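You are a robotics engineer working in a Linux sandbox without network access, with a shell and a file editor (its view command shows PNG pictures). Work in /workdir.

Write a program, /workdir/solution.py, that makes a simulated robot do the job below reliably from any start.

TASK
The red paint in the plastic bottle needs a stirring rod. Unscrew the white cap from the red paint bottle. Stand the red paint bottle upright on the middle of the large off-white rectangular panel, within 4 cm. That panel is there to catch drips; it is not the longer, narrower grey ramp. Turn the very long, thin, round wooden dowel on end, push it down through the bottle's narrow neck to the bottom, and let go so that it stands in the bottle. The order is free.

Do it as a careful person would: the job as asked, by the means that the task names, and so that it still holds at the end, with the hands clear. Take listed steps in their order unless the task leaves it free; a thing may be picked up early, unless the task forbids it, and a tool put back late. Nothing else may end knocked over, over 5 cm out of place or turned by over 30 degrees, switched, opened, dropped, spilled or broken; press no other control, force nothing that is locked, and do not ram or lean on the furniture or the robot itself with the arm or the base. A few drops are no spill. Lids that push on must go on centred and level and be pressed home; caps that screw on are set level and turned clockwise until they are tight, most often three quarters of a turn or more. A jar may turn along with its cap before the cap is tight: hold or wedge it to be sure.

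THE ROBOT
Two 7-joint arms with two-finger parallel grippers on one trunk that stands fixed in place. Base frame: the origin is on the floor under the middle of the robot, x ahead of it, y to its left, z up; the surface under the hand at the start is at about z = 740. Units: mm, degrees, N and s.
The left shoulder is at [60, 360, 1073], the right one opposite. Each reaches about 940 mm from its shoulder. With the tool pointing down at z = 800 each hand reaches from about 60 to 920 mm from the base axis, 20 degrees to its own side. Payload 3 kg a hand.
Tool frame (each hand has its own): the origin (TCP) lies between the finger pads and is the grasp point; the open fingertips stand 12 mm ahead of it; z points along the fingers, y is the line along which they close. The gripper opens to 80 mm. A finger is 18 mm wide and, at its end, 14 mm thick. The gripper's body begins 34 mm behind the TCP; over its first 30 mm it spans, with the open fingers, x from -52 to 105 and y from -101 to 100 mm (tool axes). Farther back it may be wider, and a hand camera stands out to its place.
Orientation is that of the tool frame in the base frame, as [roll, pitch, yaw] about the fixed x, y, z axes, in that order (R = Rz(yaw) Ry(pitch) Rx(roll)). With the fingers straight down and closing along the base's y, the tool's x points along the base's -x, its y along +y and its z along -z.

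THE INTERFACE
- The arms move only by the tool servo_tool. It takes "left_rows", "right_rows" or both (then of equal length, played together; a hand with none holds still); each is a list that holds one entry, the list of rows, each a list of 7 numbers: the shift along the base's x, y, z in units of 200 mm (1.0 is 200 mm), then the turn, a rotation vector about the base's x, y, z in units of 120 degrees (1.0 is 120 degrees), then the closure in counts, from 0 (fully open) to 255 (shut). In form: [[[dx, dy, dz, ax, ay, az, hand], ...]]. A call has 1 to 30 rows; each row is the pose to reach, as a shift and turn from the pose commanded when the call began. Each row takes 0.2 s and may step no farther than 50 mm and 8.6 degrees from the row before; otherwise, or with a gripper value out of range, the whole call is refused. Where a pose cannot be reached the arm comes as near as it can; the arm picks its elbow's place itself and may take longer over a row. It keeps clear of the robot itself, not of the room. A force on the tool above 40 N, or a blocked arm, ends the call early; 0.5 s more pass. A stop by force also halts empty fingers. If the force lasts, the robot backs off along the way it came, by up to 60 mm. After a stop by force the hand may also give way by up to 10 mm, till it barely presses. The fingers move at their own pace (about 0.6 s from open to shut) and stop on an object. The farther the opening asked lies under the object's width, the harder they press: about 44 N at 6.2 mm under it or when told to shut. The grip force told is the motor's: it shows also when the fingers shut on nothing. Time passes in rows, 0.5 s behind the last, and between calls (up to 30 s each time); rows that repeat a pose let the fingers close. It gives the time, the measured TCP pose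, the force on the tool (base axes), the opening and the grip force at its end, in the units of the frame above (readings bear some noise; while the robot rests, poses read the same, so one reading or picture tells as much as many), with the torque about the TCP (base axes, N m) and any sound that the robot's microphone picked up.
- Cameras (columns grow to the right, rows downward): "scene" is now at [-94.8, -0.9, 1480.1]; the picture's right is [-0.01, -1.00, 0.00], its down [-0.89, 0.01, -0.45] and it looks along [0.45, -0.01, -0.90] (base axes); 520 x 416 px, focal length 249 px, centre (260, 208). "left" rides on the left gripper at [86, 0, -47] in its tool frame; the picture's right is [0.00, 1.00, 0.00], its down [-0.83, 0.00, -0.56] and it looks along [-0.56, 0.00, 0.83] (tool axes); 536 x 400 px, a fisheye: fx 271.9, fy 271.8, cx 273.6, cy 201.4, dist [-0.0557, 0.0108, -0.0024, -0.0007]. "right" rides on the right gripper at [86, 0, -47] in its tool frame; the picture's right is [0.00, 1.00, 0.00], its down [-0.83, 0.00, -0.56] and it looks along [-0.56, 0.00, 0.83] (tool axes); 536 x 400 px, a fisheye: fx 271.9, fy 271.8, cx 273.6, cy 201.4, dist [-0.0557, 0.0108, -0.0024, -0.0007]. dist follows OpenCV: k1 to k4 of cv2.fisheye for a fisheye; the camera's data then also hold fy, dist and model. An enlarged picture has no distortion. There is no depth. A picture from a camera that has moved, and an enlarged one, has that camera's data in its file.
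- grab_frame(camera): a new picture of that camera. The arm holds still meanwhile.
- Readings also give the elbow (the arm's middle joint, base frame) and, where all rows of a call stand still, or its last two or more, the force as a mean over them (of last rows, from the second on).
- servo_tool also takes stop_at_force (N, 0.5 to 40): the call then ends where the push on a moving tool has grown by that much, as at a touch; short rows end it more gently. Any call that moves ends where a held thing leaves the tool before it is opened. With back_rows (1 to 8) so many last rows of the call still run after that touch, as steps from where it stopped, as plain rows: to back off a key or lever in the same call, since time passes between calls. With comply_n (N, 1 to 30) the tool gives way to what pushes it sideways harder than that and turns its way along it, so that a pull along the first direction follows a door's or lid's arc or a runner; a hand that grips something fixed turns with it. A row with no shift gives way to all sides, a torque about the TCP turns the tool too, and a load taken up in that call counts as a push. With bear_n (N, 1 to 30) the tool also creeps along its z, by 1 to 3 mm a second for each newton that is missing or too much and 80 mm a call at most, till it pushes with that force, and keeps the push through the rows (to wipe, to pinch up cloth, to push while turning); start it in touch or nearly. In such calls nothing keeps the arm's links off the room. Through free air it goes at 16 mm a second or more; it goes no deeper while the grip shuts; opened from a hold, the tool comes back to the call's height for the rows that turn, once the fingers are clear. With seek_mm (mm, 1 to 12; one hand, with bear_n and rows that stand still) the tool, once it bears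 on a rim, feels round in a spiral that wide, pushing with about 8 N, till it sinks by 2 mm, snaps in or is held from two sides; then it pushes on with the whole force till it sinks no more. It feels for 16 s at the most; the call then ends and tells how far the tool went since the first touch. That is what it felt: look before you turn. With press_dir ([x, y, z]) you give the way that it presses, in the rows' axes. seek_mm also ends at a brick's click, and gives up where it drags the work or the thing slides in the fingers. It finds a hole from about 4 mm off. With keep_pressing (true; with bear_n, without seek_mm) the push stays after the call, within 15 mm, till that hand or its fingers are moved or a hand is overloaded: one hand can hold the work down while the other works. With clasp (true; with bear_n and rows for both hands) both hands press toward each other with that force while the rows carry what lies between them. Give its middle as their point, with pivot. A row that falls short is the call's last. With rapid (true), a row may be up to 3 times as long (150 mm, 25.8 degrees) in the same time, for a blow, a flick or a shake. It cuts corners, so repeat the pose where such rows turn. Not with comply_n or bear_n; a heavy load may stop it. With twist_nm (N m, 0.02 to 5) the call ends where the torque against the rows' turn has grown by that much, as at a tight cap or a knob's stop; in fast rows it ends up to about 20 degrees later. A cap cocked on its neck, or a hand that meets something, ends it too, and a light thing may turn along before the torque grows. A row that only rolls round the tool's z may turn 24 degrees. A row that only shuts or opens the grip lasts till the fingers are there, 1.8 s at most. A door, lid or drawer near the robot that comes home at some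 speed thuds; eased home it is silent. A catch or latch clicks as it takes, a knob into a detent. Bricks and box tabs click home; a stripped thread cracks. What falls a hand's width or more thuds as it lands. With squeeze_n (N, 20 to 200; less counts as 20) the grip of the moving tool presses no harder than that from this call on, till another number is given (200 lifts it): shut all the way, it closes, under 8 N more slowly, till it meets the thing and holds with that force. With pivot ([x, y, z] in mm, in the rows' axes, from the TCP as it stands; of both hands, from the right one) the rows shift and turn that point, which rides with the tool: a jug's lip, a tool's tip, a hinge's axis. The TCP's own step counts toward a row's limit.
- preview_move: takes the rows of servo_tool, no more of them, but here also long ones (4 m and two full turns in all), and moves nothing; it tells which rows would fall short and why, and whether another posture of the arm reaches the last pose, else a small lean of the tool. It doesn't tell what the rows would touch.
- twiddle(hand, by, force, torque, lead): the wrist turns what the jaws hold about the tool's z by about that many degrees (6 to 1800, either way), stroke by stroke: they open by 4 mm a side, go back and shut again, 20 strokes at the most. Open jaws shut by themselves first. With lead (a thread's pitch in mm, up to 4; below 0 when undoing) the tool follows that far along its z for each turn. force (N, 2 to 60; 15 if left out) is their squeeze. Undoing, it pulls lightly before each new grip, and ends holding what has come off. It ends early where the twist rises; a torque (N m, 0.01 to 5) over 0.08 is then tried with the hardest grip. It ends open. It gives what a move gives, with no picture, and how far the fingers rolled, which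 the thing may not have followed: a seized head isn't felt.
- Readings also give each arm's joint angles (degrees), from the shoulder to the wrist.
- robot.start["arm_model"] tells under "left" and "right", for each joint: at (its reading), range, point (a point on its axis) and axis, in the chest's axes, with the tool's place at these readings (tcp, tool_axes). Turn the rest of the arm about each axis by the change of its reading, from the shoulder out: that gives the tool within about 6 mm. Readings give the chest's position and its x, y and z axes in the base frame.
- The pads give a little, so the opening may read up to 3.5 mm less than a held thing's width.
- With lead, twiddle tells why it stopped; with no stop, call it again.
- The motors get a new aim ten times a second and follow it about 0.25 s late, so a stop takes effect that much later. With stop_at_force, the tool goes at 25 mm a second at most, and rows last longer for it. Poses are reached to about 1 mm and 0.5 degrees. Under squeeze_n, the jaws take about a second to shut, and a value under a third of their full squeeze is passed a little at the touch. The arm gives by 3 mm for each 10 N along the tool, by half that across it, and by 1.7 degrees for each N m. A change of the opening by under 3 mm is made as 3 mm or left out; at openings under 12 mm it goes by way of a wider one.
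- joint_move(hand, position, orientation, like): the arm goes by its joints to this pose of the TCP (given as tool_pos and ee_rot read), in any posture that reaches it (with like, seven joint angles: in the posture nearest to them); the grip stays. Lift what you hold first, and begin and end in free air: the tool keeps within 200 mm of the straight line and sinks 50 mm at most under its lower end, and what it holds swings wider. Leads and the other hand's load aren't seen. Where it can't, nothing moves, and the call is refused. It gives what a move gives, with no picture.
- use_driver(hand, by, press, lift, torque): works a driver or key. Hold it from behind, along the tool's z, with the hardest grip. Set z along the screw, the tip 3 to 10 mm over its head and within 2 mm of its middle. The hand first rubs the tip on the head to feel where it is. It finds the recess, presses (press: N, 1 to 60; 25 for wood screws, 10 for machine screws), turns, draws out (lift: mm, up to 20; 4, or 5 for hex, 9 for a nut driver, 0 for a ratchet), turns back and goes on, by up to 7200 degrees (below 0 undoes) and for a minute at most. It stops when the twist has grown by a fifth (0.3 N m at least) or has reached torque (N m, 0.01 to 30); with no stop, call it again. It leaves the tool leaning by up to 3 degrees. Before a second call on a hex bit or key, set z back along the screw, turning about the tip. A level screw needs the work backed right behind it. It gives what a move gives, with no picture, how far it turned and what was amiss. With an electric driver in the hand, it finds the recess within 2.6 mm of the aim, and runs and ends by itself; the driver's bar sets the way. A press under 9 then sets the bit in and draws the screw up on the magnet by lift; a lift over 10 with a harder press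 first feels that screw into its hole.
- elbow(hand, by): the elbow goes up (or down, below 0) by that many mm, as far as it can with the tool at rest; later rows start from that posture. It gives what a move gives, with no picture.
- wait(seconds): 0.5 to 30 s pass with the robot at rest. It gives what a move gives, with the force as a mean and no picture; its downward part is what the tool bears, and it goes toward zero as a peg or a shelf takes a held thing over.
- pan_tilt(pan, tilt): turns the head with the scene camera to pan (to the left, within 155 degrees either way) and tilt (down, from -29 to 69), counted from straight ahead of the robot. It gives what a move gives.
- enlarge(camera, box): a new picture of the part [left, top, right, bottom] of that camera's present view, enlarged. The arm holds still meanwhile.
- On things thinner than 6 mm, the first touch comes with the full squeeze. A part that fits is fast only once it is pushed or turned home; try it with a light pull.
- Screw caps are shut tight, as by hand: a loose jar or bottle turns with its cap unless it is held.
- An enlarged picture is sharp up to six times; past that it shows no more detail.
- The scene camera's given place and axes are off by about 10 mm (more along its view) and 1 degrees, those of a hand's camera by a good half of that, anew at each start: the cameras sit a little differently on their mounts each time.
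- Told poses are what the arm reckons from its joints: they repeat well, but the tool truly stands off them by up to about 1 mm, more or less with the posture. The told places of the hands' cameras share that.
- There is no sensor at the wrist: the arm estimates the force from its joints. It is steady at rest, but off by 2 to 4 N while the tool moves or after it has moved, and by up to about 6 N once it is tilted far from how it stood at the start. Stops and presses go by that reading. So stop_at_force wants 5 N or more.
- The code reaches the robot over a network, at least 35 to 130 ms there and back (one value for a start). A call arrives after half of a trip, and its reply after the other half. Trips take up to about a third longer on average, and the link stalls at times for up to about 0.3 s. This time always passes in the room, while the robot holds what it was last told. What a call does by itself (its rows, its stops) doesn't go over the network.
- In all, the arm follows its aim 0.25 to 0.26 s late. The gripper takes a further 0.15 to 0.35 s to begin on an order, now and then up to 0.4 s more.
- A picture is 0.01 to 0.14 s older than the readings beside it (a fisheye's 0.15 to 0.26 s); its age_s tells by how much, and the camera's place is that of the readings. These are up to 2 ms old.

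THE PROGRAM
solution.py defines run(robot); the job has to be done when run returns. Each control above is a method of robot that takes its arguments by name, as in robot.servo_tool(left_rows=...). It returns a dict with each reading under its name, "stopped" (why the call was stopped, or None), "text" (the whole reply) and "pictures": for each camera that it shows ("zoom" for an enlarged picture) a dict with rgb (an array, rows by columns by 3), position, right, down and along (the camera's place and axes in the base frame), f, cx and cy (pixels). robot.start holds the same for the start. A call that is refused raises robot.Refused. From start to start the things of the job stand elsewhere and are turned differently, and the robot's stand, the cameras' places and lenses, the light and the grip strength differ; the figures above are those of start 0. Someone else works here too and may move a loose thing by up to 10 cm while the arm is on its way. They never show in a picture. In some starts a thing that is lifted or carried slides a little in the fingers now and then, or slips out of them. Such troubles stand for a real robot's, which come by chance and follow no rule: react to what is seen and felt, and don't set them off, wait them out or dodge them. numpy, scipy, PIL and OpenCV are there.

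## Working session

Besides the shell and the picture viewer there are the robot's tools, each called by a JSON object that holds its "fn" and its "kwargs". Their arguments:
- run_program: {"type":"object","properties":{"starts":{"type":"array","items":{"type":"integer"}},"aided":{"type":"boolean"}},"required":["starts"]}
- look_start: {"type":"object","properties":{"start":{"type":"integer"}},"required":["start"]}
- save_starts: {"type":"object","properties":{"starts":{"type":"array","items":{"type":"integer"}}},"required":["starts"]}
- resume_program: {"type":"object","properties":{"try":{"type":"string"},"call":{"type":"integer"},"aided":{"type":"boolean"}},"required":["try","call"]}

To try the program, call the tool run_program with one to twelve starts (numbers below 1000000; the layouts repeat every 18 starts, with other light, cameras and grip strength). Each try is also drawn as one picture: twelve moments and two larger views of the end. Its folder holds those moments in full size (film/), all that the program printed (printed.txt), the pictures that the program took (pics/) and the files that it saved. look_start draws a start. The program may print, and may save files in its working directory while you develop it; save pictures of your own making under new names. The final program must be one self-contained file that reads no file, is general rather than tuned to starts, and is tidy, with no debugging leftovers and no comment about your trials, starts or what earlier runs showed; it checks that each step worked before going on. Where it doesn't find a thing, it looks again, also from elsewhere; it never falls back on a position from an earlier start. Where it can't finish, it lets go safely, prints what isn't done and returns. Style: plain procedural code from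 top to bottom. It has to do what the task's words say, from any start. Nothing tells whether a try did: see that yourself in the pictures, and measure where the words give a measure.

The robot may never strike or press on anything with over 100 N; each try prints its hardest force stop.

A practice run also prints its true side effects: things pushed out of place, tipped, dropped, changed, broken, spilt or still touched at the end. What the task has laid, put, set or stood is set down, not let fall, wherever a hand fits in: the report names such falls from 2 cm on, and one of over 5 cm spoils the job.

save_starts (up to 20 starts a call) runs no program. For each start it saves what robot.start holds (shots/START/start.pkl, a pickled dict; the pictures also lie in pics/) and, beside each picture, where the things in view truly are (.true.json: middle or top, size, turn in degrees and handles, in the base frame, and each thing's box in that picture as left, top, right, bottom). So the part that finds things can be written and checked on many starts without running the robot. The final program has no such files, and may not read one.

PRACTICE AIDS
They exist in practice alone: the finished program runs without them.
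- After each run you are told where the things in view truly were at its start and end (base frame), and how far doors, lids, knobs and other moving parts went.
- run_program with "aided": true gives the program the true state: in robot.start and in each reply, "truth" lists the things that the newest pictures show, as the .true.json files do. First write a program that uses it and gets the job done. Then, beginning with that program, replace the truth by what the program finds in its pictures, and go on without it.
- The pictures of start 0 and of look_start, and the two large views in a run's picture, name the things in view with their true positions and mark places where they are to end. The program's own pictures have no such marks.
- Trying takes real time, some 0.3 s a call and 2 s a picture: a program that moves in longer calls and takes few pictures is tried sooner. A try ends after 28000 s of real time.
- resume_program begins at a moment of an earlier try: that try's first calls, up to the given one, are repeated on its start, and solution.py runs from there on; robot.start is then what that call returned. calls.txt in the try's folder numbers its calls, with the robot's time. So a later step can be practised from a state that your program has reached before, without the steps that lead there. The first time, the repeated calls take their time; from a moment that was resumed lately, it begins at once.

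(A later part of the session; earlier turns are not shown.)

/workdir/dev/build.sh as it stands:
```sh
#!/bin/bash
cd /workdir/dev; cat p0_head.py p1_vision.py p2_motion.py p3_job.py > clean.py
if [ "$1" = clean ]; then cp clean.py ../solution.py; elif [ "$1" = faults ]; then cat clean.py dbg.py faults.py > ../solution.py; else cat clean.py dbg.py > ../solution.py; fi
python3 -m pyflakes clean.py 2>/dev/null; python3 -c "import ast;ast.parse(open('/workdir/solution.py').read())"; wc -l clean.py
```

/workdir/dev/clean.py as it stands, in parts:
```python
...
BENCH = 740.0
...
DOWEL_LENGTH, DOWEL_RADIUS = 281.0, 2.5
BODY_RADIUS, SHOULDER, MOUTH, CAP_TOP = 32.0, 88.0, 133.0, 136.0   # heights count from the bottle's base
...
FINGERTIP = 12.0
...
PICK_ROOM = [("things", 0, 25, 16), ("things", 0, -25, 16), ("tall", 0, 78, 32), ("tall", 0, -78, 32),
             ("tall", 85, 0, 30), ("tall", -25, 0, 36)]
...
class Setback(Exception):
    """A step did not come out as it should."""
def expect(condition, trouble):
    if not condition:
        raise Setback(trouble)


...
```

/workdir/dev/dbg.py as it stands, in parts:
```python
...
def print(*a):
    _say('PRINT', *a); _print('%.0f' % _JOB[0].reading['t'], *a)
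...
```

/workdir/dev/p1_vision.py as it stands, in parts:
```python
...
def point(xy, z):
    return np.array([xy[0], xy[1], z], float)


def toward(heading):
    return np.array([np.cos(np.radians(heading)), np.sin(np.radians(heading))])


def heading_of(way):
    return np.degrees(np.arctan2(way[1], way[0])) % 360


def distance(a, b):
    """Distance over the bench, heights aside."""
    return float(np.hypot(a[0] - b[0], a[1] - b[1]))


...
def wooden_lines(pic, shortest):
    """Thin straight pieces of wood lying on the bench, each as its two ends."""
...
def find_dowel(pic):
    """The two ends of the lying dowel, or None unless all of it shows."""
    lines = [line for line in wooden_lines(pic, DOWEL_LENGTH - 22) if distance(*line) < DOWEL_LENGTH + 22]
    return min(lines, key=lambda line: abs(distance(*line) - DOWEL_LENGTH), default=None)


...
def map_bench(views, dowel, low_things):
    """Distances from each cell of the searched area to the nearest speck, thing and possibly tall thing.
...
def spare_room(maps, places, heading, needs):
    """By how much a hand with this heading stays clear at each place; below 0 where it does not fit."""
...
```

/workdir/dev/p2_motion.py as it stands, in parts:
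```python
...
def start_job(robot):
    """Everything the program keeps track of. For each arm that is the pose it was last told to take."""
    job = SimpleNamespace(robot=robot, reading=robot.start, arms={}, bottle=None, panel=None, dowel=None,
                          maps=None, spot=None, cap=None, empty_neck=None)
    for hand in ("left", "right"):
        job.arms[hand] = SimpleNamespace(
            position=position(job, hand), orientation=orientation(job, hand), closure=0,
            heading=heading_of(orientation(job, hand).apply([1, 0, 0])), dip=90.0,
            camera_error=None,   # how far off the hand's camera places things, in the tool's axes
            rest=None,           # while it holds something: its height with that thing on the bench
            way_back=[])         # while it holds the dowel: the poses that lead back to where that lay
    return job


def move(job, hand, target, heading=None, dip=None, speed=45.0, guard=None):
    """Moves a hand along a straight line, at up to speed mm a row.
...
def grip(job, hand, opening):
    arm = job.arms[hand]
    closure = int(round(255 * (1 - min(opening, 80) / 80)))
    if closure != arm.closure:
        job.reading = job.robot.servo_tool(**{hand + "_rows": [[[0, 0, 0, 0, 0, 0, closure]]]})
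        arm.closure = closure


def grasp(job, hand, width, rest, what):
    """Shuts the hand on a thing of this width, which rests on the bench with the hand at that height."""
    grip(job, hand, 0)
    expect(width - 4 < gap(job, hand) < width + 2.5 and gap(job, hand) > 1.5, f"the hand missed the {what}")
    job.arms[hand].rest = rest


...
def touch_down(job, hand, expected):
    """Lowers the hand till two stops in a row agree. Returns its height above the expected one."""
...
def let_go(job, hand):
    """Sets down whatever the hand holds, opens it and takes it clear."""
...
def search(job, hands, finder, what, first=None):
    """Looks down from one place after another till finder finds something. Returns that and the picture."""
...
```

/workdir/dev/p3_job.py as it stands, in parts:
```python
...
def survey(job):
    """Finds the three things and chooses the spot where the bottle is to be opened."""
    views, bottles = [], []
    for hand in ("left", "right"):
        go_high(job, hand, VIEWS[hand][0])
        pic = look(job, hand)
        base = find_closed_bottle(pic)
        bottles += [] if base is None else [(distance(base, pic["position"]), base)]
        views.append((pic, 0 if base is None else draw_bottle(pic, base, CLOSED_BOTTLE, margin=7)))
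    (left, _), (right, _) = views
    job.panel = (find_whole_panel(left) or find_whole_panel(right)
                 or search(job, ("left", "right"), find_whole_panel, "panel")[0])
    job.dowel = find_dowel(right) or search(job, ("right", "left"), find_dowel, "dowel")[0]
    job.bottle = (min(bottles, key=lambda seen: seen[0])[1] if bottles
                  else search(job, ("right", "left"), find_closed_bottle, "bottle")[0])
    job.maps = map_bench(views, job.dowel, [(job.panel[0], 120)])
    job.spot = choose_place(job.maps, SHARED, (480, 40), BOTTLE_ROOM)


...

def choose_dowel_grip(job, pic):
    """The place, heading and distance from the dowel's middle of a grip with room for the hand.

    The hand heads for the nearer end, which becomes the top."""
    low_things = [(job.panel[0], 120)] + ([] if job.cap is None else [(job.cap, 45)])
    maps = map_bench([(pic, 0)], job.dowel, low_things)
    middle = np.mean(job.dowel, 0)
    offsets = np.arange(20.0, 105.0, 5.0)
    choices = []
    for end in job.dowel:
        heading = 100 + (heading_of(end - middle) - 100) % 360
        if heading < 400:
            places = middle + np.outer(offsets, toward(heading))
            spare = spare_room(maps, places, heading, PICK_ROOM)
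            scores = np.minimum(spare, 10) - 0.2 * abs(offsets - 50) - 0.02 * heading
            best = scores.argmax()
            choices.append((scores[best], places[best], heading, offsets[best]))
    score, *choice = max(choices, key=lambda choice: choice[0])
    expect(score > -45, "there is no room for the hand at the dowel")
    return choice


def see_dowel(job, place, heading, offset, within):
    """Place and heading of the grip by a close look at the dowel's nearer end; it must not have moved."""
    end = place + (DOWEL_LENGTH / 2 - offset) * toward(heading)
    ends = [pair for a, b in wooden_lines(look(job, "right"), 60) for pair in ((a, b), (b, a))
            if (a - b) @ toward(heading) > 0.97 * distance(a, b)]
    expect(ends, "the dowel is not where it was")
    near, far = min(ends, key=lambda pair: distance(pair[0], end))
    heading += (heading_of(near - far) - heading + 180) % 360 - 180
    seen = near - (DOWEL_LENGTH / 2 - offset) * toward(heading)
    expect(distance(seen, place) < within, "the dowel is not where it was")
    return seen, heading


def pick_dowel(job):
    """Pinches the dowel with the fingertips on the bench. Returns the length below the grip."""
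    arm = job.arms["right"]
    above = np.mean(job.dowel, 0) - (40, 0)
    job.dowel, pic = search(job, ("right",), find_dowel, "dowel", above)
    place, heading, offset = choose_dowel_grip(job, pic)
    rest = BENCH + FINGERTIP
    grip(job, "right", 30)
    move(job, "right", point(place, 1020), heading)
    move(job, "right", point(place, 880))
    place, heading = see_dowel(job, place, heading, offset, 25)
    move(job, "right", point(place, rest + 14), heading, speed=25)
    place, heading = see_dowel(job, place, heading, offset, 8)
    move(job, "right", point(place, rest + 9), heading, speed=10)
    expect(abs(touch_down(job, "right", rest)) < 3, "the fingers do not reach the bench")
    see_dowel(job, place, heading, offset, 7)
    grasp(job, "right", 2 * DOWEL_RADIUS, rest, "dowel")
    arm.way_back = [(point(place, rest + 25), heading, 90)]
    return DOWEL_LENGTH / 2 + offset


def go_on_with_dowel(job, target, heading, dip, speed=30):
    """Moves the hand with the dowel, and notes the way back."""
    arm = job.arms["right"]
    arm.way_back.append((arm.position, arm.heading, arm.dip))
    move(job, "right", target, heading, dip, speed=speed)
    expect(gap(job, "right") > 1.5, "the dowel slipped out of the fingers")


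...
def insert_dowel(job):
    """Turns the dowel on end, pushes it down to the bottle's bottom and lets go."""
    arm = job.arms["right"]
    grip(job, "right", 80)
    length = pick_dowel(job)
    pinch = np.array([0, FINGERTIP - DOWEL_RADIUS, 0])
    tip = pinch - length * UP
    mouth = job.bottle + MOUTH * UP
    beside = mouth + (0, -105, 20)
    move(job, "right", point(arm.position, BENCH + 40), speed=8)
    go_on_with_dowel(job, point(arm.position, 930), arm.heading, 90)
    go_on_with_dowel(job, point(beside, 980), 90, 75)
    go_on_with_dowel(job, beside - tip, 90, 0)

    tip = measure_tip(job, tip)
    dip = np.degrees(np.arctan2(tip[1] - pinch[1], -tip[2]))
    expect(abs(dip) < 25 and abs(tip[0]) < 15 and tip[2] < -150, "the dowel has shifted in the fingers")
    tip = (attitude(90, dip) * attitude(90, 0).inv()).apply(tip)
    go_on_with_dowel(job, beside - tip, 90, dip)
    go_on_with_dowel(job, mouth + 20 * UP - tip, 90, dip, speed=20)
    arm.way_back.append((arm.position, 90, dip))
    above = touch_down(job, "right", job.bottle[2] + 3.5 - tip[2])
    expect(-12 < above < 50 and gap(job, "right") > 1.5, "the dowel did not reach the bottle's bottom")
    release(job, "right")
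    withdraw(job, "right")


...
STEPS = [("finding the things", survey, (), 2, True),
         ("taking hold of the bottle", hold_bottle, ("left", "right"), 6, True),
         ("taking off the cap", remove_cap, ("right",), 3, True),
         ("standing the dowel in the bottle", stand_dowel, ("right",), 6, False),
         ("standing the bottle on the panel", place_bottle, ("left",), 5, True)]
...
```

{"fn": "run_program", "kwargs": {"starts": [100,101,102,103,104,105,106,107,108,109,110,111], "aided": true}}

```text
start 100: the program ran to its end; ended at 230 s after 141 calls; force stops 0; side effects: none; picture: runs/017_start100/film.png
truly, at the start (base frame, mm): red paint bottle middle [534.0, 103.0, 806.0], turned 145.0 degrees; spare floor panel middle [465.0, 285.0, 744.0], turned -127.0 degrees; wooden dowel middle [450.0, -222.0, 742.0], turned -30.0 degrees; lid middle [534.0, 103.0, 862.0], turned 145.0 degrees; paint brush middle [764.0, 291.0, 745.0], turned 5.0 degrees; paint stirrer middle [791.0, 334.0, 744.0], turned -10.0 degrees; yellow duster middle [773.0, 156.0, 740.0], its own corners [[673.0, 260.0, 741.0], [667.0, 62.0, 741.0], [866.0, 56.0, 742.0], [872.0, 253.0, 741.0]], 100% lying open; model skip middle [680.0, 5.0, 763.0], turned 0.0 degrees
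truly, at the end (base frame, mm): red paint bottle middle [465.0, 284.0, 814.0], turned 145.0 degrees; spare floor panel middle [465.0, 285.0, 744.0], turned -127.0 degrees; wooden dowel middle [464.0, 291.0, 892.0], turned -174.0 degrees; lid middle [459.0, -72.0, 754.0], turned 29.0 degrees; model skip middle [680.0, 5.0, 763.0], turned 0.0 degrees; spare wheel middle [670.0, -245.0, 751.0], turned -90.0 degrees; model timber middle [735.0, -138.0, 747.0], turned -85.0 degrees; model timber middle [760.0, -75.0, 747.0], turned -104.0 degrees
truly, parts that move: near cab door turns from 0 (shut) to 80 (open) degrees: 0 at the start, 0 to 0 on the way, 0 at the end; far cab door turns from 0 (shut) to 80 (open) degrees: 0 at the start, 0 to 0 on the way, 0 at the end; truck front wheels turns from 0 (shut) to 360 (open) degrees: -0 at the start, -0 to -0 on the way, -0 at the end
230 The open bottle stands on the panel with the dowel in it.

start 101: the program ran to its end; ended at 254 s after 147 calls; force stops 0; side effects: none; picture: runs/017_start101/film.png
truly, at the start (base frame, mm): red paint bottle middle [578.0, 136.0, 806.0], turned 126.0 degrees; spare floor panel middle [509.0, 434.0, 744.0], turned 58.0 degrees; wooden dowel middle [500.0, -222.0, 742.0], turned -30.0 degrees; lid middle [578.0, 136.0, 862.0], turned 126.0 degrees; spare wheel middle [720.0, -245.0, 751.0], turned -90.0 degrees; model timber middle [785.0, -138.0, 747.0], turned -85.0 degrees; model skip middle [730.0, 5.0, 763.0], turned 0.0 degrees; model timber middle [800.0, -160.0, 747.0], turned -86.0 degrees; model timber middle [810.0, -75.0, 747.0], turned -104.0 degrees; green battery middle [730.0, -350.0, 750.0], turned -86.0 degrees; model pallet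 middle [825.0, -255.0, 745.0], turned -99.0 degrees; paint brush middle [814.0, 291.0, 745.0], turned 5.0 degrees; far cab door middle [599.0, -545.0, 899.0], turned to 0.0 degrees (shut 0.0, open 80.0); paint stirrer middle [841.0, 334.0, 744.0], turned -10.0 degrees; cup of nuts middle [855.0, 15.0, 770.0], turned -90.0 degrees
truly, at the end (base frame, mm): red paint bottle middle [512.0, 429.0, 814.0], turned 129.0 degrees; spare floor panel middle [509.0, 434.0, 744.0], turned 58.0 degrees; wooden dowel middle [511.0, 435.0, 892.0], turned -174.0 degrees; lid middle [460.0, -65.0, 754.0], turned 9.0 degrees; model skip middle [730.0, 5.0, 763.0], turned 0.0 degrees; spare wheel middle [720.0, -245.0, 751.0], turned -90.0 degrees
truly, parts that move: far cab door turns from 0 (shut) to 80 (open) degrees: 0 at the start, 0 to 0 on the way, 0 at the end; near cab door turns from 0 (shut) to 80 (open) degrees: 0 at the start, 0 to 0 on the way, 0 at the end; truck front wheels turns from 0 (shut) to 360 (open) degrees: -0 at the start, -0 to -0 on the way, -0 at the end
254 The open bottle stands on the panel with the dowel in it.

start 102: the program ran to its end; ended at 257 s after 153 calls; force stops 0; side effects: none; picture: runs/017_start102/film.png
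truly, at the start (base frame, mm): red paint bottle middle [547.0, 92.0, 806.0], turned -95.0 degrees; spare floor panel middle [531.0, 474.0, 744.0], turned -3.0 degrees; wooden dowel middle [500.0, -272.0, 742.0], turned -30.0 degrees; lid middle [547.0, 92.0, 862.0], turned -95.0 degrees; model skip middle [730.0, -45.0, 763.0], turned 0.0 degrees; spare wheel middle [720.0, -295.0, 751.0], turned -90.0 degrees; model timber middle [785.0, -188.0, 747.0], turned -85.0 degrees
truly, at the end (base frame, mm): red paint bottle middle [538.0, 469.0, 814.0], turned -99.0 degrees; spare floor panel middle [531.0, 474.0, 744.0], turned -3.0 degrees; wooden dowel middle [537.0, 475.0, 892.0], turned -177.0 degrees; lid middle [476.0, -67.0, 754.0], turned 151.0 degrees; model skip middle [730.0, -45.0, 763.0], turned 0.0 degrees
truly, parts that move: near cab door turns from 0 (shut) to 80 (open) degrees: 0 at the start, 0 to 0 on the way, 0 at the end; far cab door turns from 0 (shut) to 80 (open) degrees: 0 at the start, 0 to 0 on the way, 0 at the end; truck front wheels turns from 0 (shut) to 360 (open) degrees: -0 at the start, -0 to -0 on the way, -0 at the end; drill switch turns from 0 (shut) to 24 (open) degrees: -0 at the start, -0 to -0 on the way, -0 at the end
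257 The open bottle stands on the panel with the dowel in it.

start 103: the program ran to its end; ended at 266 s after 159 calls; force stops 0; side effects: none; picture: runs/017_start103/film.png
truly, at the start (base frame, mm): red paint bottle middle [512.0, 330.0, 806.0], turned -118.0 degrees; spare floor panel middle [479.0, 492.0, 744.0], turned -139.0 degrees; wooden dowel middle [500.0, -172.0, 742.0], turned -30.0 degrees; lid middle [512.0, 330.0, 862.0], turned -118.0 degrees; model skip middle [730.0, 55.0, 763.0], turned 0.0 degrees; model timber middle [785.0, -88.0, 747.0], turned -85.0 degrees; spare wheel middle [720.0, -195.0, 751.0], turned -90.0 degrees; model timber middle [810.0, -25.0, 747.0], turned -104.0 degrees
truly, at the end (base frame, mm): red paint bottle middle [479.0, 497.0, 814.0], turned -118.0 degrees; spare floor panel middle [479.0, 492.0, 744.0], turned -139.0 degrees; wooden dowel middle [479.0, 503.0, 892.0], turned -177.0 degrees; lid middle [475.0, -68.0, 754.0], turned 127.0 degrees; model skip middle [730.0, 55.0, 763.0], turned 0.0 degrees; spare wheel middle [720.0, -195.0, 751.0], turned -90.0 degrees
truly, parts that move: near cab door turns from 0 (shut) to 80 (open) degrees: 0 at the start, 0 to 0 on the way, 0 at the end; far cab door turns from 0 (shut) to 80 (open) degrees: 0 at the start, 0 to 0 on the way, 0 at the end; truck front wheels turns from 0 (shut) to 360 (open) degrees: -0 at the start, -0 to -0 on the way, -0 at the end
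266 The open bottle stands on the panel with the dowel in it.

start 104: the program ran to its end; ended at 243 s after 149 calls; force stops 0; side effects: none; picture: runs/017_start104/film.png
truly, at the start (base frame, mm): red paint bottle middle [540.0, 173.0, 806.0], turned 45.0 degrees; spare floor panel middle [508.0, 571.0, 744.0], turned 123.0 degrees; wooden dowel middle [450.0, -172.0, 742.0], turned -30.0 degrees; lid middle [540.0, 173.0, 862.0], turned 45.0 degrees; spare wheel middle [670.0, -195.0, 751.0], turned -90.0 degrees; model timber middle [735.0, -88.0, 747.0], turned -85.0 degrees; model timber middle [750.0, -110.0, 747.0], turned -86.0 degrees; model skip middle [680.0, 55.0, 763.0], turned 0.0 degrees; model timber middle [760.0, -25.0, 747.0], turned -104.0 degrees; model pallet middle [775.0, -205.0, 745.0], turned -99.0 degrees; green battery middle [680.0, -300.0, 750.0], turned -86.0 degrees; cup of nuts middle [805.0, 65.0, 770.0], turned -90.0 degrees; blue model drum middle [895.0, -100.0, 771.0], turned -90.0 degrees; blue model drum middle [908.0, -58.0, 771.0], turned -20.0 degrees
truly, at the end (base frame, mm): red paint bottle middle [512.0, 566.0, 814.0], turned 45.0 degrees; spare floor panel middle [508.0, 571.0, 744.0], turned 123.0 degrees; wooden dowel middle [511.0, 572.0, 892.0], turned -175.0 degrees; lid middle [433.0, -66.0, 754.0], turned -71.0 degrees; model skip middle [680.0, 55.0, 763.0], turned 0.0 degrees; spare wheel middle [670.0, -195.0, 751.0], turned -90.0 degrees; model timber middle [735.0, -88.0, 747.0], turned -85.0 degrees; model timber middle [750.0, -110.0, 747.0], turned -86.0 degrees; model timber middle [760.0, -25.0, 747.0], turned -104.0 degrees
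truly, parts that move: near cab door turns from 0 (shut) to 80 (open) degrees: 0 at the start, 0 to 0 on the way, 0 at the end; far cab door turns from 0 (shut) to 80 (open) degrees: 0 at the start, 0 to 0 on the way, 0 at the end; truck front wheels turns from 0 (shut) to 360 (open) degrees: -0 at the start, -0 to -0 on the way, -0 at the end; drill switch turns from 0 (shut) to 24 (open) degrees: -0 at the start, -0 to -0 on the way, -0 at the end
243 The open bottle stands on the panel with the dowel in it.

start 105: the program ran to its end; ended at 261 s after 166 calls; force stops 0; side effects: none; picture: runs/017_start105/film.png
truly, at the start (base frame, mm): red paint bottle middle [630.0, -131.0, 806.0], turned 89.0 degrees; spare floor panel middle [464.0, 434.0, 744.0], turned -110.0 degrees; wooden dowel middle [500.0, -272.0, 742.0], turned -30.0 degrees; lid middle [630.0, -131.0, 862.0], turned 89.0 degrees
truly, at the end (base frame, mm): red paint bottle middle [460.0, 445.0, 814.0], turned 79.0 degrees; spare floor panel middle [464.0, 434.0, 744.0], turned -110.0 degrees; wooden dowel middle [455.0, 448.0, 892.0], turned 174.0 degrees; lid middle [473.0, -69.0, 754.0], turned -32.0 degrees; model skip middle [730.0, -45.0, 763.0], turned 0.0 degrees
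truly, parts that move: near cab door turns from 0 (shut) to 80 (open) degrees: 0 at the start, 0 to 0 on the way, 0 at the end; far cab door turns from 0 (shut) to 80 (open) degrees: 0 at the start, 0 to 0 on the way, 0 at the end; truck front wheels turns from 0 (shut) to 360 (open) degrees: -0 at the start, -0 to -0 on the way, -0 at the end
260 The open bottle stands on the panel with the dowel in it.

start 106: the program ran to its end; ended at 230 s after 141 calls; force stops 0; side effects: none; picture: runs/017_start106/film.png
truly, at the start (base frame, mm): red paint bottle middle [441.0, 38.0, 806.0], turned 60.0 degrees; spare floor panel middle [475.0, 386.0, 744.0], turned -82.0 degrees; wooden dowel middle [450.0, -222.0, 742.0], turned -30.0 degrees; lid middle [441.0, 38.0, 862.0], turned 60.0 degrees; paint brush middle [764.0, 291.0, 745.0], turned 5.0 degrees; paint stirrer middle [791.0, 334.0, 744.0], turned -10.0 degrees; spare wheel middle [670.0, -245.0, 751.0], turned -90.0 degrees; model timber middle [735.0, -138.0, 747.0], turned -85.0 degrees; yellow duster middle [773.0, 156.0, 740.0], its own corners [[673.0, 260.0, 741.0], [667.0, 62.0, 741.0], [866.0, 56.0, 742.0], [872.0, 253.0, 741.0]], 100% lying open; model timber middle [750.0, -160.0, 747.0], turned -86.0 degrees
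truly, at the end (base frame, mm): red paint bottle middle [478.0, 393.0, 814.0], turned 58.0 degrees; spare floor panel middle [475.0, 386.0, 744.0], turned -82.0 degrees; wooden dowel middle [484.0, 392.0, 892.0], turned 178.0 degrees; lid middle [459.0, -72.0, 754.0], turned -58.0 degrees; model skip middle [680.0, 5.0, 763.0], turned 0.0 degrees; spare wheel middle [670.0, -245.0, 751.0], turned -90.0 degrees; model timber middle [735.0, -138.0, 747.0], turned -85.0 degrees; model timber middle [760.0, -75.0, 747.0], turned -104.0 degrees
truly, parts that move: near cab door turns from 0 (shut) to 80 (open) degrees: 0 at the start, 0 to 0 on the way, 0 at the end; far cab door turns from 0 (shut) to 80 (open) degrees: 0 at the start, 0 to 0 on the way, 0 at the end; truck front wheels turns from 0 (shut) to 360 (open) degrees: -0 at the start, -0 to -0 on the way, -0 at the end
230 The open bottle stands on the panel with the dowel in it.

start 107: the program ran to its end; ended at 243 s after 153 calls; force stops 0; side effects: none; picture: runs/017_start107/film.png
truly, at the start (base frame, mm): red paint bottle middle [582.0, 156.0, 806.0], turned -97.0 degrees; spare floor panel middle [410.0, 251.0, 744.0], turned -82.0 degrees; wooden dowel middle [450.0, -172.0, 742.0], turned -30.0 degrees; lid middle [582.0, 156.0, 862.0], turned -97.0 degrees
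truly, at the end (base frame, mm): red paint bottle middle [412.0, 256.0, 814.0], turned -103.0 degrees; spare floor panel middle [410.0, 251.0, 744.0], turned -82.0 degrees; wooden dowel middle [416.0, 249.0, 889.0], turned -154.0 degrees; lid middle [440.0, -72.0, 754.0], turned 145.0 degrees; model skip middle [680.0, 55.0, 763.0], turned 0.0 degrees; spare wheel middle [670.0, -195.0, 751.0], turned -90.0 degrees; model timber middle [735.0, -88.0, 747.0], turned -85.0 degrees; model timber middle [750.0, -110.0, 747.0], turned -86.0 degrees; model timber middle [760.0, -25.0, 747.0], turned -104.0 degrees
truly, parts that move: near cab door turns from 0 (shut) to 80 (open) degrees: 0 at the start, 0 to 0 on the way, 0 at the end; far cab door turns from 0 (shut) to 80 (open) degrees: 0 at the start, 0 to 0 on the way, 0 at the end; truck front wheels turns from 0 (shut) to 360 (open) degrees: -0 at the start, -0 to -0 on the way, -0 at the end
243 The open bottle stands on the panel with the dowel in it.

start 108: the program ran to its end; ended at 229 s after 143 calls; force stops 0; side effects: none; picture: runs/017_start108/film.png
truly, at the start (base frame, mm): red paint bottle middle [396.0, 56.0, 806.0], turned -92.0 degrees; spare floor panel middle [472.0, 371.0, 744.0], turned -19.0 degrees; wooden dowel middle [450.0, -222.0, 742.0], turned -30.0 degrees; spare wheel middle [670.0, -245.0, 751.0], turned -90.0 degrees; far cab door middle [549.0, -545.0, 899.0], turned to 0.0 degrees (shut 0.0, open 80.0)
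truly, at the end (base frame, mm): red paint bottle middle [463.0, 371.0, 814.0], turned -92.0 degrees; spare floor panel middle [472.0, 371.0, 744.0], turned -19.0 degrees; wooden dowel middle [462.0, 377.0, 892.0], turned -177.0 degrees; lid middle [461.0, -72.0, 754.0], turned 153.0 degrees; model skip middle [680.0, 5.0, 763.0], turned 0.0 degrees; spare wheel middle [670.0, -245.0, 751.0], turned -90.0 degrees; model timber middle [735.0, -138.0, 747.0], turned -85.0 degrees; model timber middle [760.0, -75.0, 747.0], turned -104.0 degrees; model timber middle [750.0, -160.0, 747.0], turned -86.0 degrees
truly, parts that move: far cab door turns from 0 (shut) to 80 (open) degrees: 0 at the start, 0 to 0 on the way, 0 at the end; near cab door turns from 0 (shut) to 80 (open) degrees: 0 at the start, 0 to 0 on the way, 0 at the end; truck front wheels turns from 0 (shut) to 360 (open) degrees: -0 at the start, -0 to -0 on the way, -0 at the end
229 The open bottle stands on the panel with the dowel in it.

start 109: the program ran to its end; ended at 234 s after 143 calls; force stops 0; side effects: none; picture: runs/017_start109/film.png
truly, at the start (base frame, mm): red paint bottle middle [334.0, -14.0, 806.0], turned 152.0 degrees; spare floor panel middle [465.0, 433.0, 744.0], turned -65.0 degrees; wooden dowel middle [400.0, -222.0, 742.0], turned -30.0 degrees; spare wheel middle [620.0, -245.0, 751.0], turned -90.0 degrees; model timber middle [685.0, -138.0, 747.0], turned -85.0 degrees; model timber middle [700.0, -160.0, 747.0], turned -86.0 degrees; green battery middle [630.0, -350.0, 750.0], turned -86.0 degrees; model pallet middle [725.0, -255.0, 745.0], turned -99.0 degrees; lid middle [334.0, -14.0, 862.0], turned 152.0 degrees; far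 cab door middle [499.0, -545.0, 899.0], turned to 0.0 degrees (shut 0.0, open 80.0); model timber middle [710.0, -75.0, 747.0], turned -104.0 degrees; model skip middle [630.0, 5.0, 763.0], turned 0.0 degrees; paint brush middle [714.0, 291.0, 745.0], turned 5.0 degrees; model pallet middle [745.0, -375.0, 745.0], turned -69.0 degrees; paint stirrer middle [741.0, 334.0, 744.0], turned -10.0 degrees; blue model drum middle [845.0, -150.0, 771.0], turned -90.0 degrees
truly, at the end (base frame, mm): red paint bottle middle [464.0, 428.0, 814.0], turned 152.0 degrees; spare floor panel middle [465.0, 433.0, 744.0], turned -65.0 degrees; wooden dowel middle [470.0, 428.0, 892.0], turned -178.0 degrees; lid middle [421.0, -65.0, 754.0], turned 36.0 degrees; model skip middle [630.0, 5.0, 763.0], turned 0.0 degrees; model timber middle [685.0, -138.0, 747.0], turned -85.0 degrees; spare wheel middle [620.0, -245.0, 751.0], turned -90.0 degrees; model timber middle [710.0, -75.0, 747.0], turned -104.0 degrees; model timber middle [700.0, -160.0, 747.0], turned -86.0 degrees; cup of nuts middle [755.0, 15.0, 770.0], turned -90.0 degrees
truly, parts that move: far cab door turns from 0 (shut) to 80 (open) degrees: 0 at the start, 0 to 0 on the way, 0 at the end; near cab door turns from 0 (shut) to 80 (open) degrees: 0 at the start, 0 to 0 on the way, 0 at the end; truck front wheels turns from 0 (shut) to 360 (open) degrees: -0 at the start, -0 to -0 on the way, -0 at the end; drill switch turns from 0 (shut) to 24 (open) degrees: -0 at the start, -0 to -0 on the way, -0 at the end
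234 The open bottle stands on the panel with the dowel in it.

start 110: the program ran to its end; ended at 209 s after 125 calls; force stops 0; side effects: none; picture: runs/017_start110/film.png
truly, at the start (base frame, mm): red paint bottle middle [481.0, 37.0, 806.0], turned -3.0 degrees; spare floor panel middle [492.0, 364.0, 744.0], turned -66.0 degrees; wooden dowel middle [450.0, -222.0, 742.0], turned -30.0 degrees; lid middle [481.0, 37.0, 862.0], turned -3.0 degrees; spare wheel middle [670.0, -245.0, 751.0], turned -90.0 degrees; model timber middle [735.0, -138.0, 747.0], turned -85.0 degrees; model timber middle [750.0, -160.0, 747.0], turned -86.0 degrees; model skip middle [680.0, 5.0, 763.0], turned 0.0 degrees; model timber middle [760.0, -75.0, 747.0], turned -104.0 degrees; model pallet middle [775.0, -255.0, 745.0], turned -99.0 degrees; green battery middle [680.0, -350.0, 750.0], turned -86.0 degrees; far cab door middle [549.0, -545.0, 899.0], turned to 0.0 degrees (shut 0.0, open 80.0); cup of nuts middle [805.0, 15.0, 770.0], turned -90.0 degrees
truly, at the end (base frame, mm): red paint bottle middle [485.0, 365.0, 814.0], turned -3.0 degrees; spare floor panel middle [492.0, 364.0, 744.0], turned -66.0 degrees; wooden dowel middle [483.0, 371.0, 892.0], turned -176.0 degrees; lid middle [455.0, -68.0, 754.0], turned -117.0 degrees; model skip middle [680.0, 5.0, 763.0], turned 0.0 degrees; spare wheel middle [670.0, -245.0, 751.0], turned -90.0 degrees; model timber middle [735.0, -138.0, 747.0], turned -85.0 degrees; model timber middle [760.0, -75.0, 747.0], turned -104.0 degrees; model timber middle [750.0, -160.0, 747.0], turned -86.0 degrees
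truly, parts that move: far cab door turns from 0 (shut) to 80 (open) degrees: 0 at the start, 0 to 0 on the way, 0 at the end; near cab door turns from 0 (shut) to 80 (open) degrees: 0 at the start, 0 to 0 on the way, 0 at the end; truck front wheels turns from 0 (shut) to 360 (open) degrees: -0 at the start, -0 to -0 on the way, -0 at the end
209 The open bottle stands on the panel with the dowel in it.

start 111: the program ran to its end; ended at 244 s after 146 calls; force stops 0; side effects: none; picture: runs/017_start111/film.png
truly, at the start (base frame, mm): red paint bottle middle [401.0, 151.0, 806.0], turned 121.0 degrees; spare floor panel middle [465.0, 431.0, 744.0], turned -24.0 degrees; wooden dowel middle [450.0, -172.0, 742.0], turned -30.0 degrees; lid middle [401.0, 151.0, 862.0], turned 121.0 degrees; model skip middle [680.0, 55.0, 763.0], turned 0.0 degrees
truly, at the end (base frame, mm): red paint bottle middle [459.0, 429.0, 814.0], turned 122.0 degrees; spare floor panel middle [465.0, 431.0, 744.0], turned -24.0 degrees; wooden dowel middle [458.0, 422.0, 892.0], turned 179.0 degrees; lid middle [431.0, -67.0, 754.0], turned 7.0 degrees; model skip middle [680.0, 55.0, 763.0], turned 0.0 degrees; spare wheel middle [670.0, -195.0, 751.0], turned -90.0 degrees; model timber middle [735.0, -88.0, 747.0], turned -85.0 degrees; model timber middle [750.0, -110.0, 747.0], turned -86.0 degrees; model timber middle [760.0, -25.0, 747.0], turned -104.0 degrees
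truly, parts that move: near cab door turns from 0 (shut) to 80 (open) degrees: 0 at the start, 0 to 0 on the way, 0 at the end; far cab door turns from 0 (shut) to 80 (open) degrees: 0 at the start, 0 to 0 on the way, 0 at the end; truck front wheels turns from 0 (shut) to 360 (open) degrees: -0 at the start, -0 to -0 on the way, -0 at the end
244 The open bottle stands on the panel with the dowel in it.
```

```bash
cd /workdir; python3 dev/sum.py 017 | cut -c1-700; echo; python3 dev/sum.py 016 | cut -c1-900
```

```text
017_start100 | 
017_start101 | 175.6 TIP [-0.1  6.1 -2.5]
017_start102 | 206.1 SLID [  0.2   0.  -17.7] at [495.6  41.6 758. ]
017_start103 | 
017_start104 | 
017_start105 | 23.9 SLID [ -0.6  -2.1 -18.7] at [ 629.4 -131.9  758. ] ; 38.2 SLID [  1.6  -2.9 -16.8] at [579.8 -69.5 758. ] ; 42.8 touch_down (, right, 878.27) -> 2.63 < set_down ; 197.6 TIP [-0.5 17.3 -4.8]
017_start106 | 167.9 TIP [ 1.2 11.5 -1.4]
017_start107 | 175.4 TIP [ 1.2  8.2 -1.4] ; 202.8 SLID [  0.2   0.2 -18.4] at [474.5  33.9 758. ]
017_start108 | 
017_start109 | 
017_start110 | 165.9 touch_down (, right, 933.36) -> 2.44 < insert_dowel
017_start111 | 

016_start0 | 27.0 FAULT capcarry 2 carry [476.3  40.3 879. ] ; 29.6 SLID [  0.1  -0.5 -18.2] at [476.2  40.7 758. ] ; 108.3 FAULT cap 2 put_cap_down [454.2 -70.3 783.1] ; 115.2 touch_down (, right, 761.00) -> 19.60 < put_cap_down ; 163.1 FAULT dowel 6 measure_tip [ 474.7  -74.4 1083.2] ; SOUND ['heard: thud'] ; 169.4 Setback: the dowel's lower end is not to be seen. ; 195.5 Setback: the dowel is not where it was. ; 251.2 TIP [ 1.8  6.4 -0.2] ; 279.2 FAULT side 2 carry [473.6 119.7 816.9] ; 282.5 SLID [ -4.   -3.  -22.6] at [474.3 119.  758. ] ; 285.7 touch_down (, left, 821.88) -> -4.68 < set_down
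016_start1 | 28.4 FAULT capcarry 3 carry [474.5  49.4 877.8] ; 31.1 SLID [ -1.2  -3.8 -17.2] at [475.  50. 758.] ; 156.5 FAULT dowel 4 go_on_with_dowel [ 475.1  -71.5 1083.7] ; SOUND ['heard: thud'] ; 159.0 Setback: the dowel slipped out of the fingers. ; SOUND ['heard: thud'] ; 193.3 Setback: the right hand lost what it held. ; 243.9 TIP [ -0.4 -44.5   3.7] ; 272.3 FAULT side 2 carry [473.7 123.2 816.1] ; 275.7 SLID [  0.1   0.8 -18.4] at [473.4 122.  758. ] ; 287.9 SLID [  0.1 -15.7 -18.7] at [471.4 202.7 758. ]
016_start4 | 159.0 FAULT dowel 4 go_on_with_dowel [ 488.4 -194.  1083.6] ; SOUND ['heard: thud'] ; 162.0 Setback: the dowel slipped out of the fingers. ; 184.6 Setback: the dowel is not where it was. ; 208.1 Setback: the dowel is not where it was. ; 239.6 Setback: the hand missed the dowel. ; 269.4 Setback: the hand missed the dowel. ; 299.1 touch_down (, right, 752.00) -> 3.00 < pick_dowel ; 299.1 Setback: the fingers do not reach the bench. ; 313.6 FAULT side 5 carry [424.4 107.9 823.5] ; 317.3 SLID [  0.1  -1.7 -18.5] at [424. 108. 766.] ; SOUND ['heard: thud, thud, thud'] ; 334.4 Not done: standing the dowel in the bottle.
016_start7 | 104.0 FAULT cap 1 put_cap_down [465.5 -71.8 909.7] ; SOUND ['heard: thud'] ; 112.7 touch_down (, right, 761.00) -> 19.10 < put_cap_down ; 160.2 FAULT dowel 6 measure_tip [ 489.8  -76.1 1083.7] ; SOUND ['heard: thud'] ; 166.5 Setback: the dowel's lower end is not to be seen. ; 217.7 TIP [-0.8  6.7 -0.4] ; 246.4 FAULT side 2 carry [490.3 119.2 815.8] ; 249.8 SLID [  0.4   0.8 -18.1] at [489.7 118.3 758. ]
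016_start9 | 24.6 FAULT capcarry 1 carry [414.6 276.2 879.1] ; 27.5 SLID [ -0.8  -1.  -18.2] at [415.5 277.  758. ] ;  159.0   r [423.3, -266.3, 752.5] F[-0.8, 0.5, -0.1] gap 29.9 q 5 21 3 156 -23 3 -27 stopped in row 11 (right hand): the force on the tool passed its limit at 40 N (the readings are from after th  ; 173.0 FAULT dowel 3 go_on_with_dowel [477.8 -65.6 980. ] ; SOUND ['heard: thud'] ; 175.9 Setback: the dowel slipped out of the fingers. ; 264.1 FAULT side 6 carry [462.2 389.4 824.7] ; 267.5 SLID [ -0.1   0.6 -26.5] at [462.  388.5 766. ]
016_start13 | 29.6 FAULT capcarry 3 carry [507.2 216.5 887.8] ; 32.4 SLID [ -0.9   1.1 -26.2] at [507.8 215.1 766. ] ; 208.3 TIP [ 1.   6.1 -1.3] ; 222.6 FAULT dowel 11 touch_down [495.3  30.6 942.7] ; 227.8 touch_down (, right, 935.68) -> 6.92 < insert_dowel ; 241.0 FAULT side 3 carry [491.5 200.5 817. ] ; 244.5 SLID [  4.6  -7.6 -20.6] at [491.3 200.8 758. ] ; 249.9 Setback: the bottle is not where it was. ; 277.3 SLID [ -0.3  -0.1 -18.6] at [481.9 199.2 758. ] ; 290.2 SLID [  0.8  -9.5 -18.7] at [479.9 278.8 758. ]
016_start14 | 24.4 SLID [ -1.4  -0.8 -17.6] at [540.1 174.8 758. ] ; 34.6 FAULT capcarry 2 carry [540.5 172.3 880.5] ; 37.5 SLID [ -0.5  -0.7 -18. ] at [540.5 173.  758. ] ; 191.1 FAULT dowel 10 go_on_with_dowel [ 478.2   28.7 1084.5] ; SOUND ['heard: thud'] ; 193.7 Setback: the dowel slipped out of the fingers. ; 197.1 FAULT side 1 carry [480.2  38.1 816.1] ; 200.3 SLID [ -0.1   0.1 -18. ] at [479.8  38.  758. ]
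016_start15 | 25.5 FAULT capcarry 1 carry [ 629.  -129.4  879.1] ; 28.2 SLID [ -0.2   0.7 -18.6] at [ 628.6 -128.6  758. ] ; 126.6 FAULT cap 2 put_cap_down [470.8 -72.  783. ] ; 133.4 touch_down (, right, 761.00) -> 19.30 < put_cap_down ; 164.5 FAULT dowel 1 insert_dowel [ 473.7 -313.8  779.8] ; 169.4 Setback: the dowel slipped out of the fingers. ; 241.2 FAULT side 1 carry [491.7  38.8 815.7] ; 244.1 SLID [  0.    0.3 -18.5] at [490.2  38.5 758. ] ; 254.5 SLID [ -2.3  -0.1 -18.3] at [490.2  39.  758. ]
```

```bash
cd /workdir; cat > dev/moved.py <<'E'
import sys,glob,pickle,numpy as np
for d in sorted(sum([glob.glob(f'/workdir/runs/{a}*') for a in sys.argv[1:]],[])):
    try: L=pickle.load(open(d+'/log.pkl','rb'))
    except Exception: continue
    last={}
    for l in L:
        for t in l['truth'] or []:
            n=t['name']
            if n not in ('red paint bottle','wooden dowel','spare floor panel','lid'): continue
            c=np.array(t['centre'])
            if n in last:
                c0,l0=last[n]
                held=any(x['st'][h+'_grasp_force']>10 and np.linalg.norm(np.array(x['st'][h+'_tool_pos'])-cc)<160 for x,cc in((l,c),(l0,c0)) for h in('left','right'))
                if np.linalg.norm(c-c0)>6 and not held and not (n=='lid' and c[2]>800) and not (n=='lid' and c0[2]>800): print(d.split('/')[-1],n,c0,c,l0['st']['t'],l0['tag'],'->',l['st']['t'],l['tag'])
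            last[n]=(c,l)
E
python3 dev/moved.py 013 014 015 017
```

```text
015_start16 wooden dowel [ 450. -222.  742.] [ 432. -306.  742.] 130.4 see_dowel<w -> 132.8 see_dowel<w
```

```bash
cd /workdir/dev; python3 - <<'E'
s=open('p3_job.py').read()
a=s.index('def choose_dowel_grip'); b=s.index('def see_dowel')
s=s[:a]+'''def choose_dowel_grip(job, pic, ends, offsets):
    """Place, heading and offset from the dowel's middle of a grip with room for the hand.

    The hand heads for one of the given ends, which becomes the top."""
    low_things = [(job.panel[0], 120)] + ([] if job.cap is None else [(job.cap, 45)])
    maps = map_bench([(pic, 0)], job.dowel, low_things)
    choices = []
    for end in ends:
        heading = 100 + (heading_of(end - np.mean(job.dowel, 0)) - 100) % 360
        if heading < 400:
            places = end - np.outer(DOWEL_LENGTH / 2 - offsets, toward(heading))
            spare = spare_room(maps, places, heading, PICK_ROOM)
            scores = np.minimum(spare, 10) - 0.2 * abs(offsets - 50) - 0.02 * heading
            best = scores.argmax()
            choices.append((scores[best], places[best], heading, offsets[best]))
    score, *choice = max(choices, key=lambda choice: choice[0])
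    expect(score > -55, "there is no room for the hand at the dowel")
    return choice


'''+s[b:]
a=s.index('def pick_dowel'); b=s.index('def go_on_with_dowel')
s=s[:a]+'''def pinch_dowel(job, place, heading, offset):
    """Pinches the dowel with the fingertips on the bench, and lifts it a little."""
    arm = job.arms["right"]
    rest = BENCH + FINGERTIP
    grip(job, "right", 30)
    move(job, "right", point(place, 1020), heading)
    move(job, "right", point(place, 880))
    place, heading = see_dowel(job, place, heading, offset, 25)
    move(job, "right", point(place, rest + 14), heading, speed=25)
    place, heading = see_dowel(job, place, heading, offset, 8)
    move(job, "right", point(place, rest + 9), heading, speed=10)
    expect(abs(touch_down(job, "right", rest)) < 3, "the fingers do not reach the bench")
    see_dowel(job, place, heading, offset, 7)
    grasp(job, "right", 2 * DOWEL_RADIUS, rest, "dowel")
    move(job, "right", point(place, rest + 28), speed=8)
    go_on_with_dowel(job, point(place, 930), arm.heading, 90)


def look_for_dowel(job):
    grip(job, "right", 80)
    job.dowel, pic = search(job, ("right",), find_dowel, "dowel", np.mean(job.dowel, 0) - (40, 0))
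    return pic


def pick_dowel(job):
    """Takes the dowel a little off its middle. Returns the length below the grip.

    If it has come to lean on the bottle or the left hand, it is first taken by its lower end and laid back."""
    pic = look_for_dowel(job)
    x, y = (np.linspace(*job.dowel, 30) - job.bottle[:2]).T
    if np.any((abs(x) < 110) & (y > -BODY_RADIUS)):
        pinch_dowel(job, *choose_dowel_grip(job, pic, job.dowel[:1], np.array([115.0, 120.0])))
        job.dowel = right_end, left_end = job.dowel_home
        heading = heading_of(right_end - left_end)
        move(job, "right", point(right_end - 25 * toward(heading), 930), heading, speed=30)
        job.arms["right"].way_back = [(point(job.arms["right"].position, BENCH + 50), heading, 90)]
        let_go(job, "right")
        pic = look_for_dowel(job)
    place, heading, offset = choose_dowel_grip(job, pic, job.dowel, np.arange(20.0, 105.0, 5.0))
    pinch_dowel(job, place, heading, offset)
    return DOWEL_LENGTH / 2 + offset


'''+s[b:]
s=s.replace('''    grip(job, "right", 80)
    length = pick_dowel(job)
''','''    length = pick_dowel(job)
''').replace('''    move(job, "right", point(arm.position, BENCH + 40), speed=8)
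    go_on_with_dowel(job, point(arm.position, 930), arm.heading, 90)
''','')
s=s.replace('job.dowel = find_dowel(right) or','job.dowel = job.dowel_home = find_dowel(right) or')
open('p3_job.py','w').write(s)
s=open('p2_motion.py').read()
s=s.replace("bottle=None, panel=None, dowel=None,\n                          maps=None,","bottle=None, panel=None, dowel=None,\n                          dowel_home=None, maps=None,")
open('p2_motion.py','w').write(s)
s=open('p1_vision.py').read()
s=s.replace('''    """The two ends of the lying dowel, or None unless all of it shows."""
    lines = [line for line in wooden_lines(pic, DOWEL_LENGTH - 22) if distance(*line) < DOWEL_LENGTH + 22]
''','''    """The two ends of the lying dowel, the one farther right first; None unless all of it shows."""
    lines = [sorted(line, key=lambda end: end[1]) for line in wooden_lines(pic, DOWEL_LENGTH - 22)
             if distance(*line) < DOWEL_LENGTH + 22]
''')
open('p1_vision.py','w').write(s)
E
cat > faults.py <<'E'

# ======== development only: lets things go on purpose, to exercise the recovery ========
import random as _rnd
_rnd.seed(_time.time_ns())
_DONE = set()
_mt = measure_tip
def measure_tip(job, tip):
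    if 'dowel' in _DONE: return _mt(job, tip)
    _DONE.add('dowel'); arm = job.arms['right']
    move(job, 'right', arm.position + (_rnd.uniform(-50, 50), _rnd.uniform(-20, 20), 0), 90 + _rnd.uniform(-20, 20), _rnd.uniform(2, 14))
    print('FAULT dowel', arm.position - job.bottle, round(arm.heading), round(arm.dip))
    grip(job, 'right', 12); job.robot.wait(seconds=1); grip(job, 'right', 0)
    raise Setback('dropped')
_sv = survey
def survey(job):
    _sv(job); a = _rnd.uniform(0, 360); job.panel = (job.panel[0] + _rnd.uniform(50, 100) * toward(a), job.panel[1] + _rnd.uniform(-20, 20)); print('FAULT panel belief', job.panel[0])
    job.bottle = job.bottle + point(_rnd.uniform(40, 100) * toward(_rnd.uniform(0, 360)), 0); print('FAULT bottle belief', job.bottle)
STEPS[0] = (STEPS[0][0], survey, *STEPS[0][2:])
E
sed -i "s/\(for _n in '\)/\1pinch_dowel /" dbg.py; ./build.sh faults
```

```text
1001 clean.py
```

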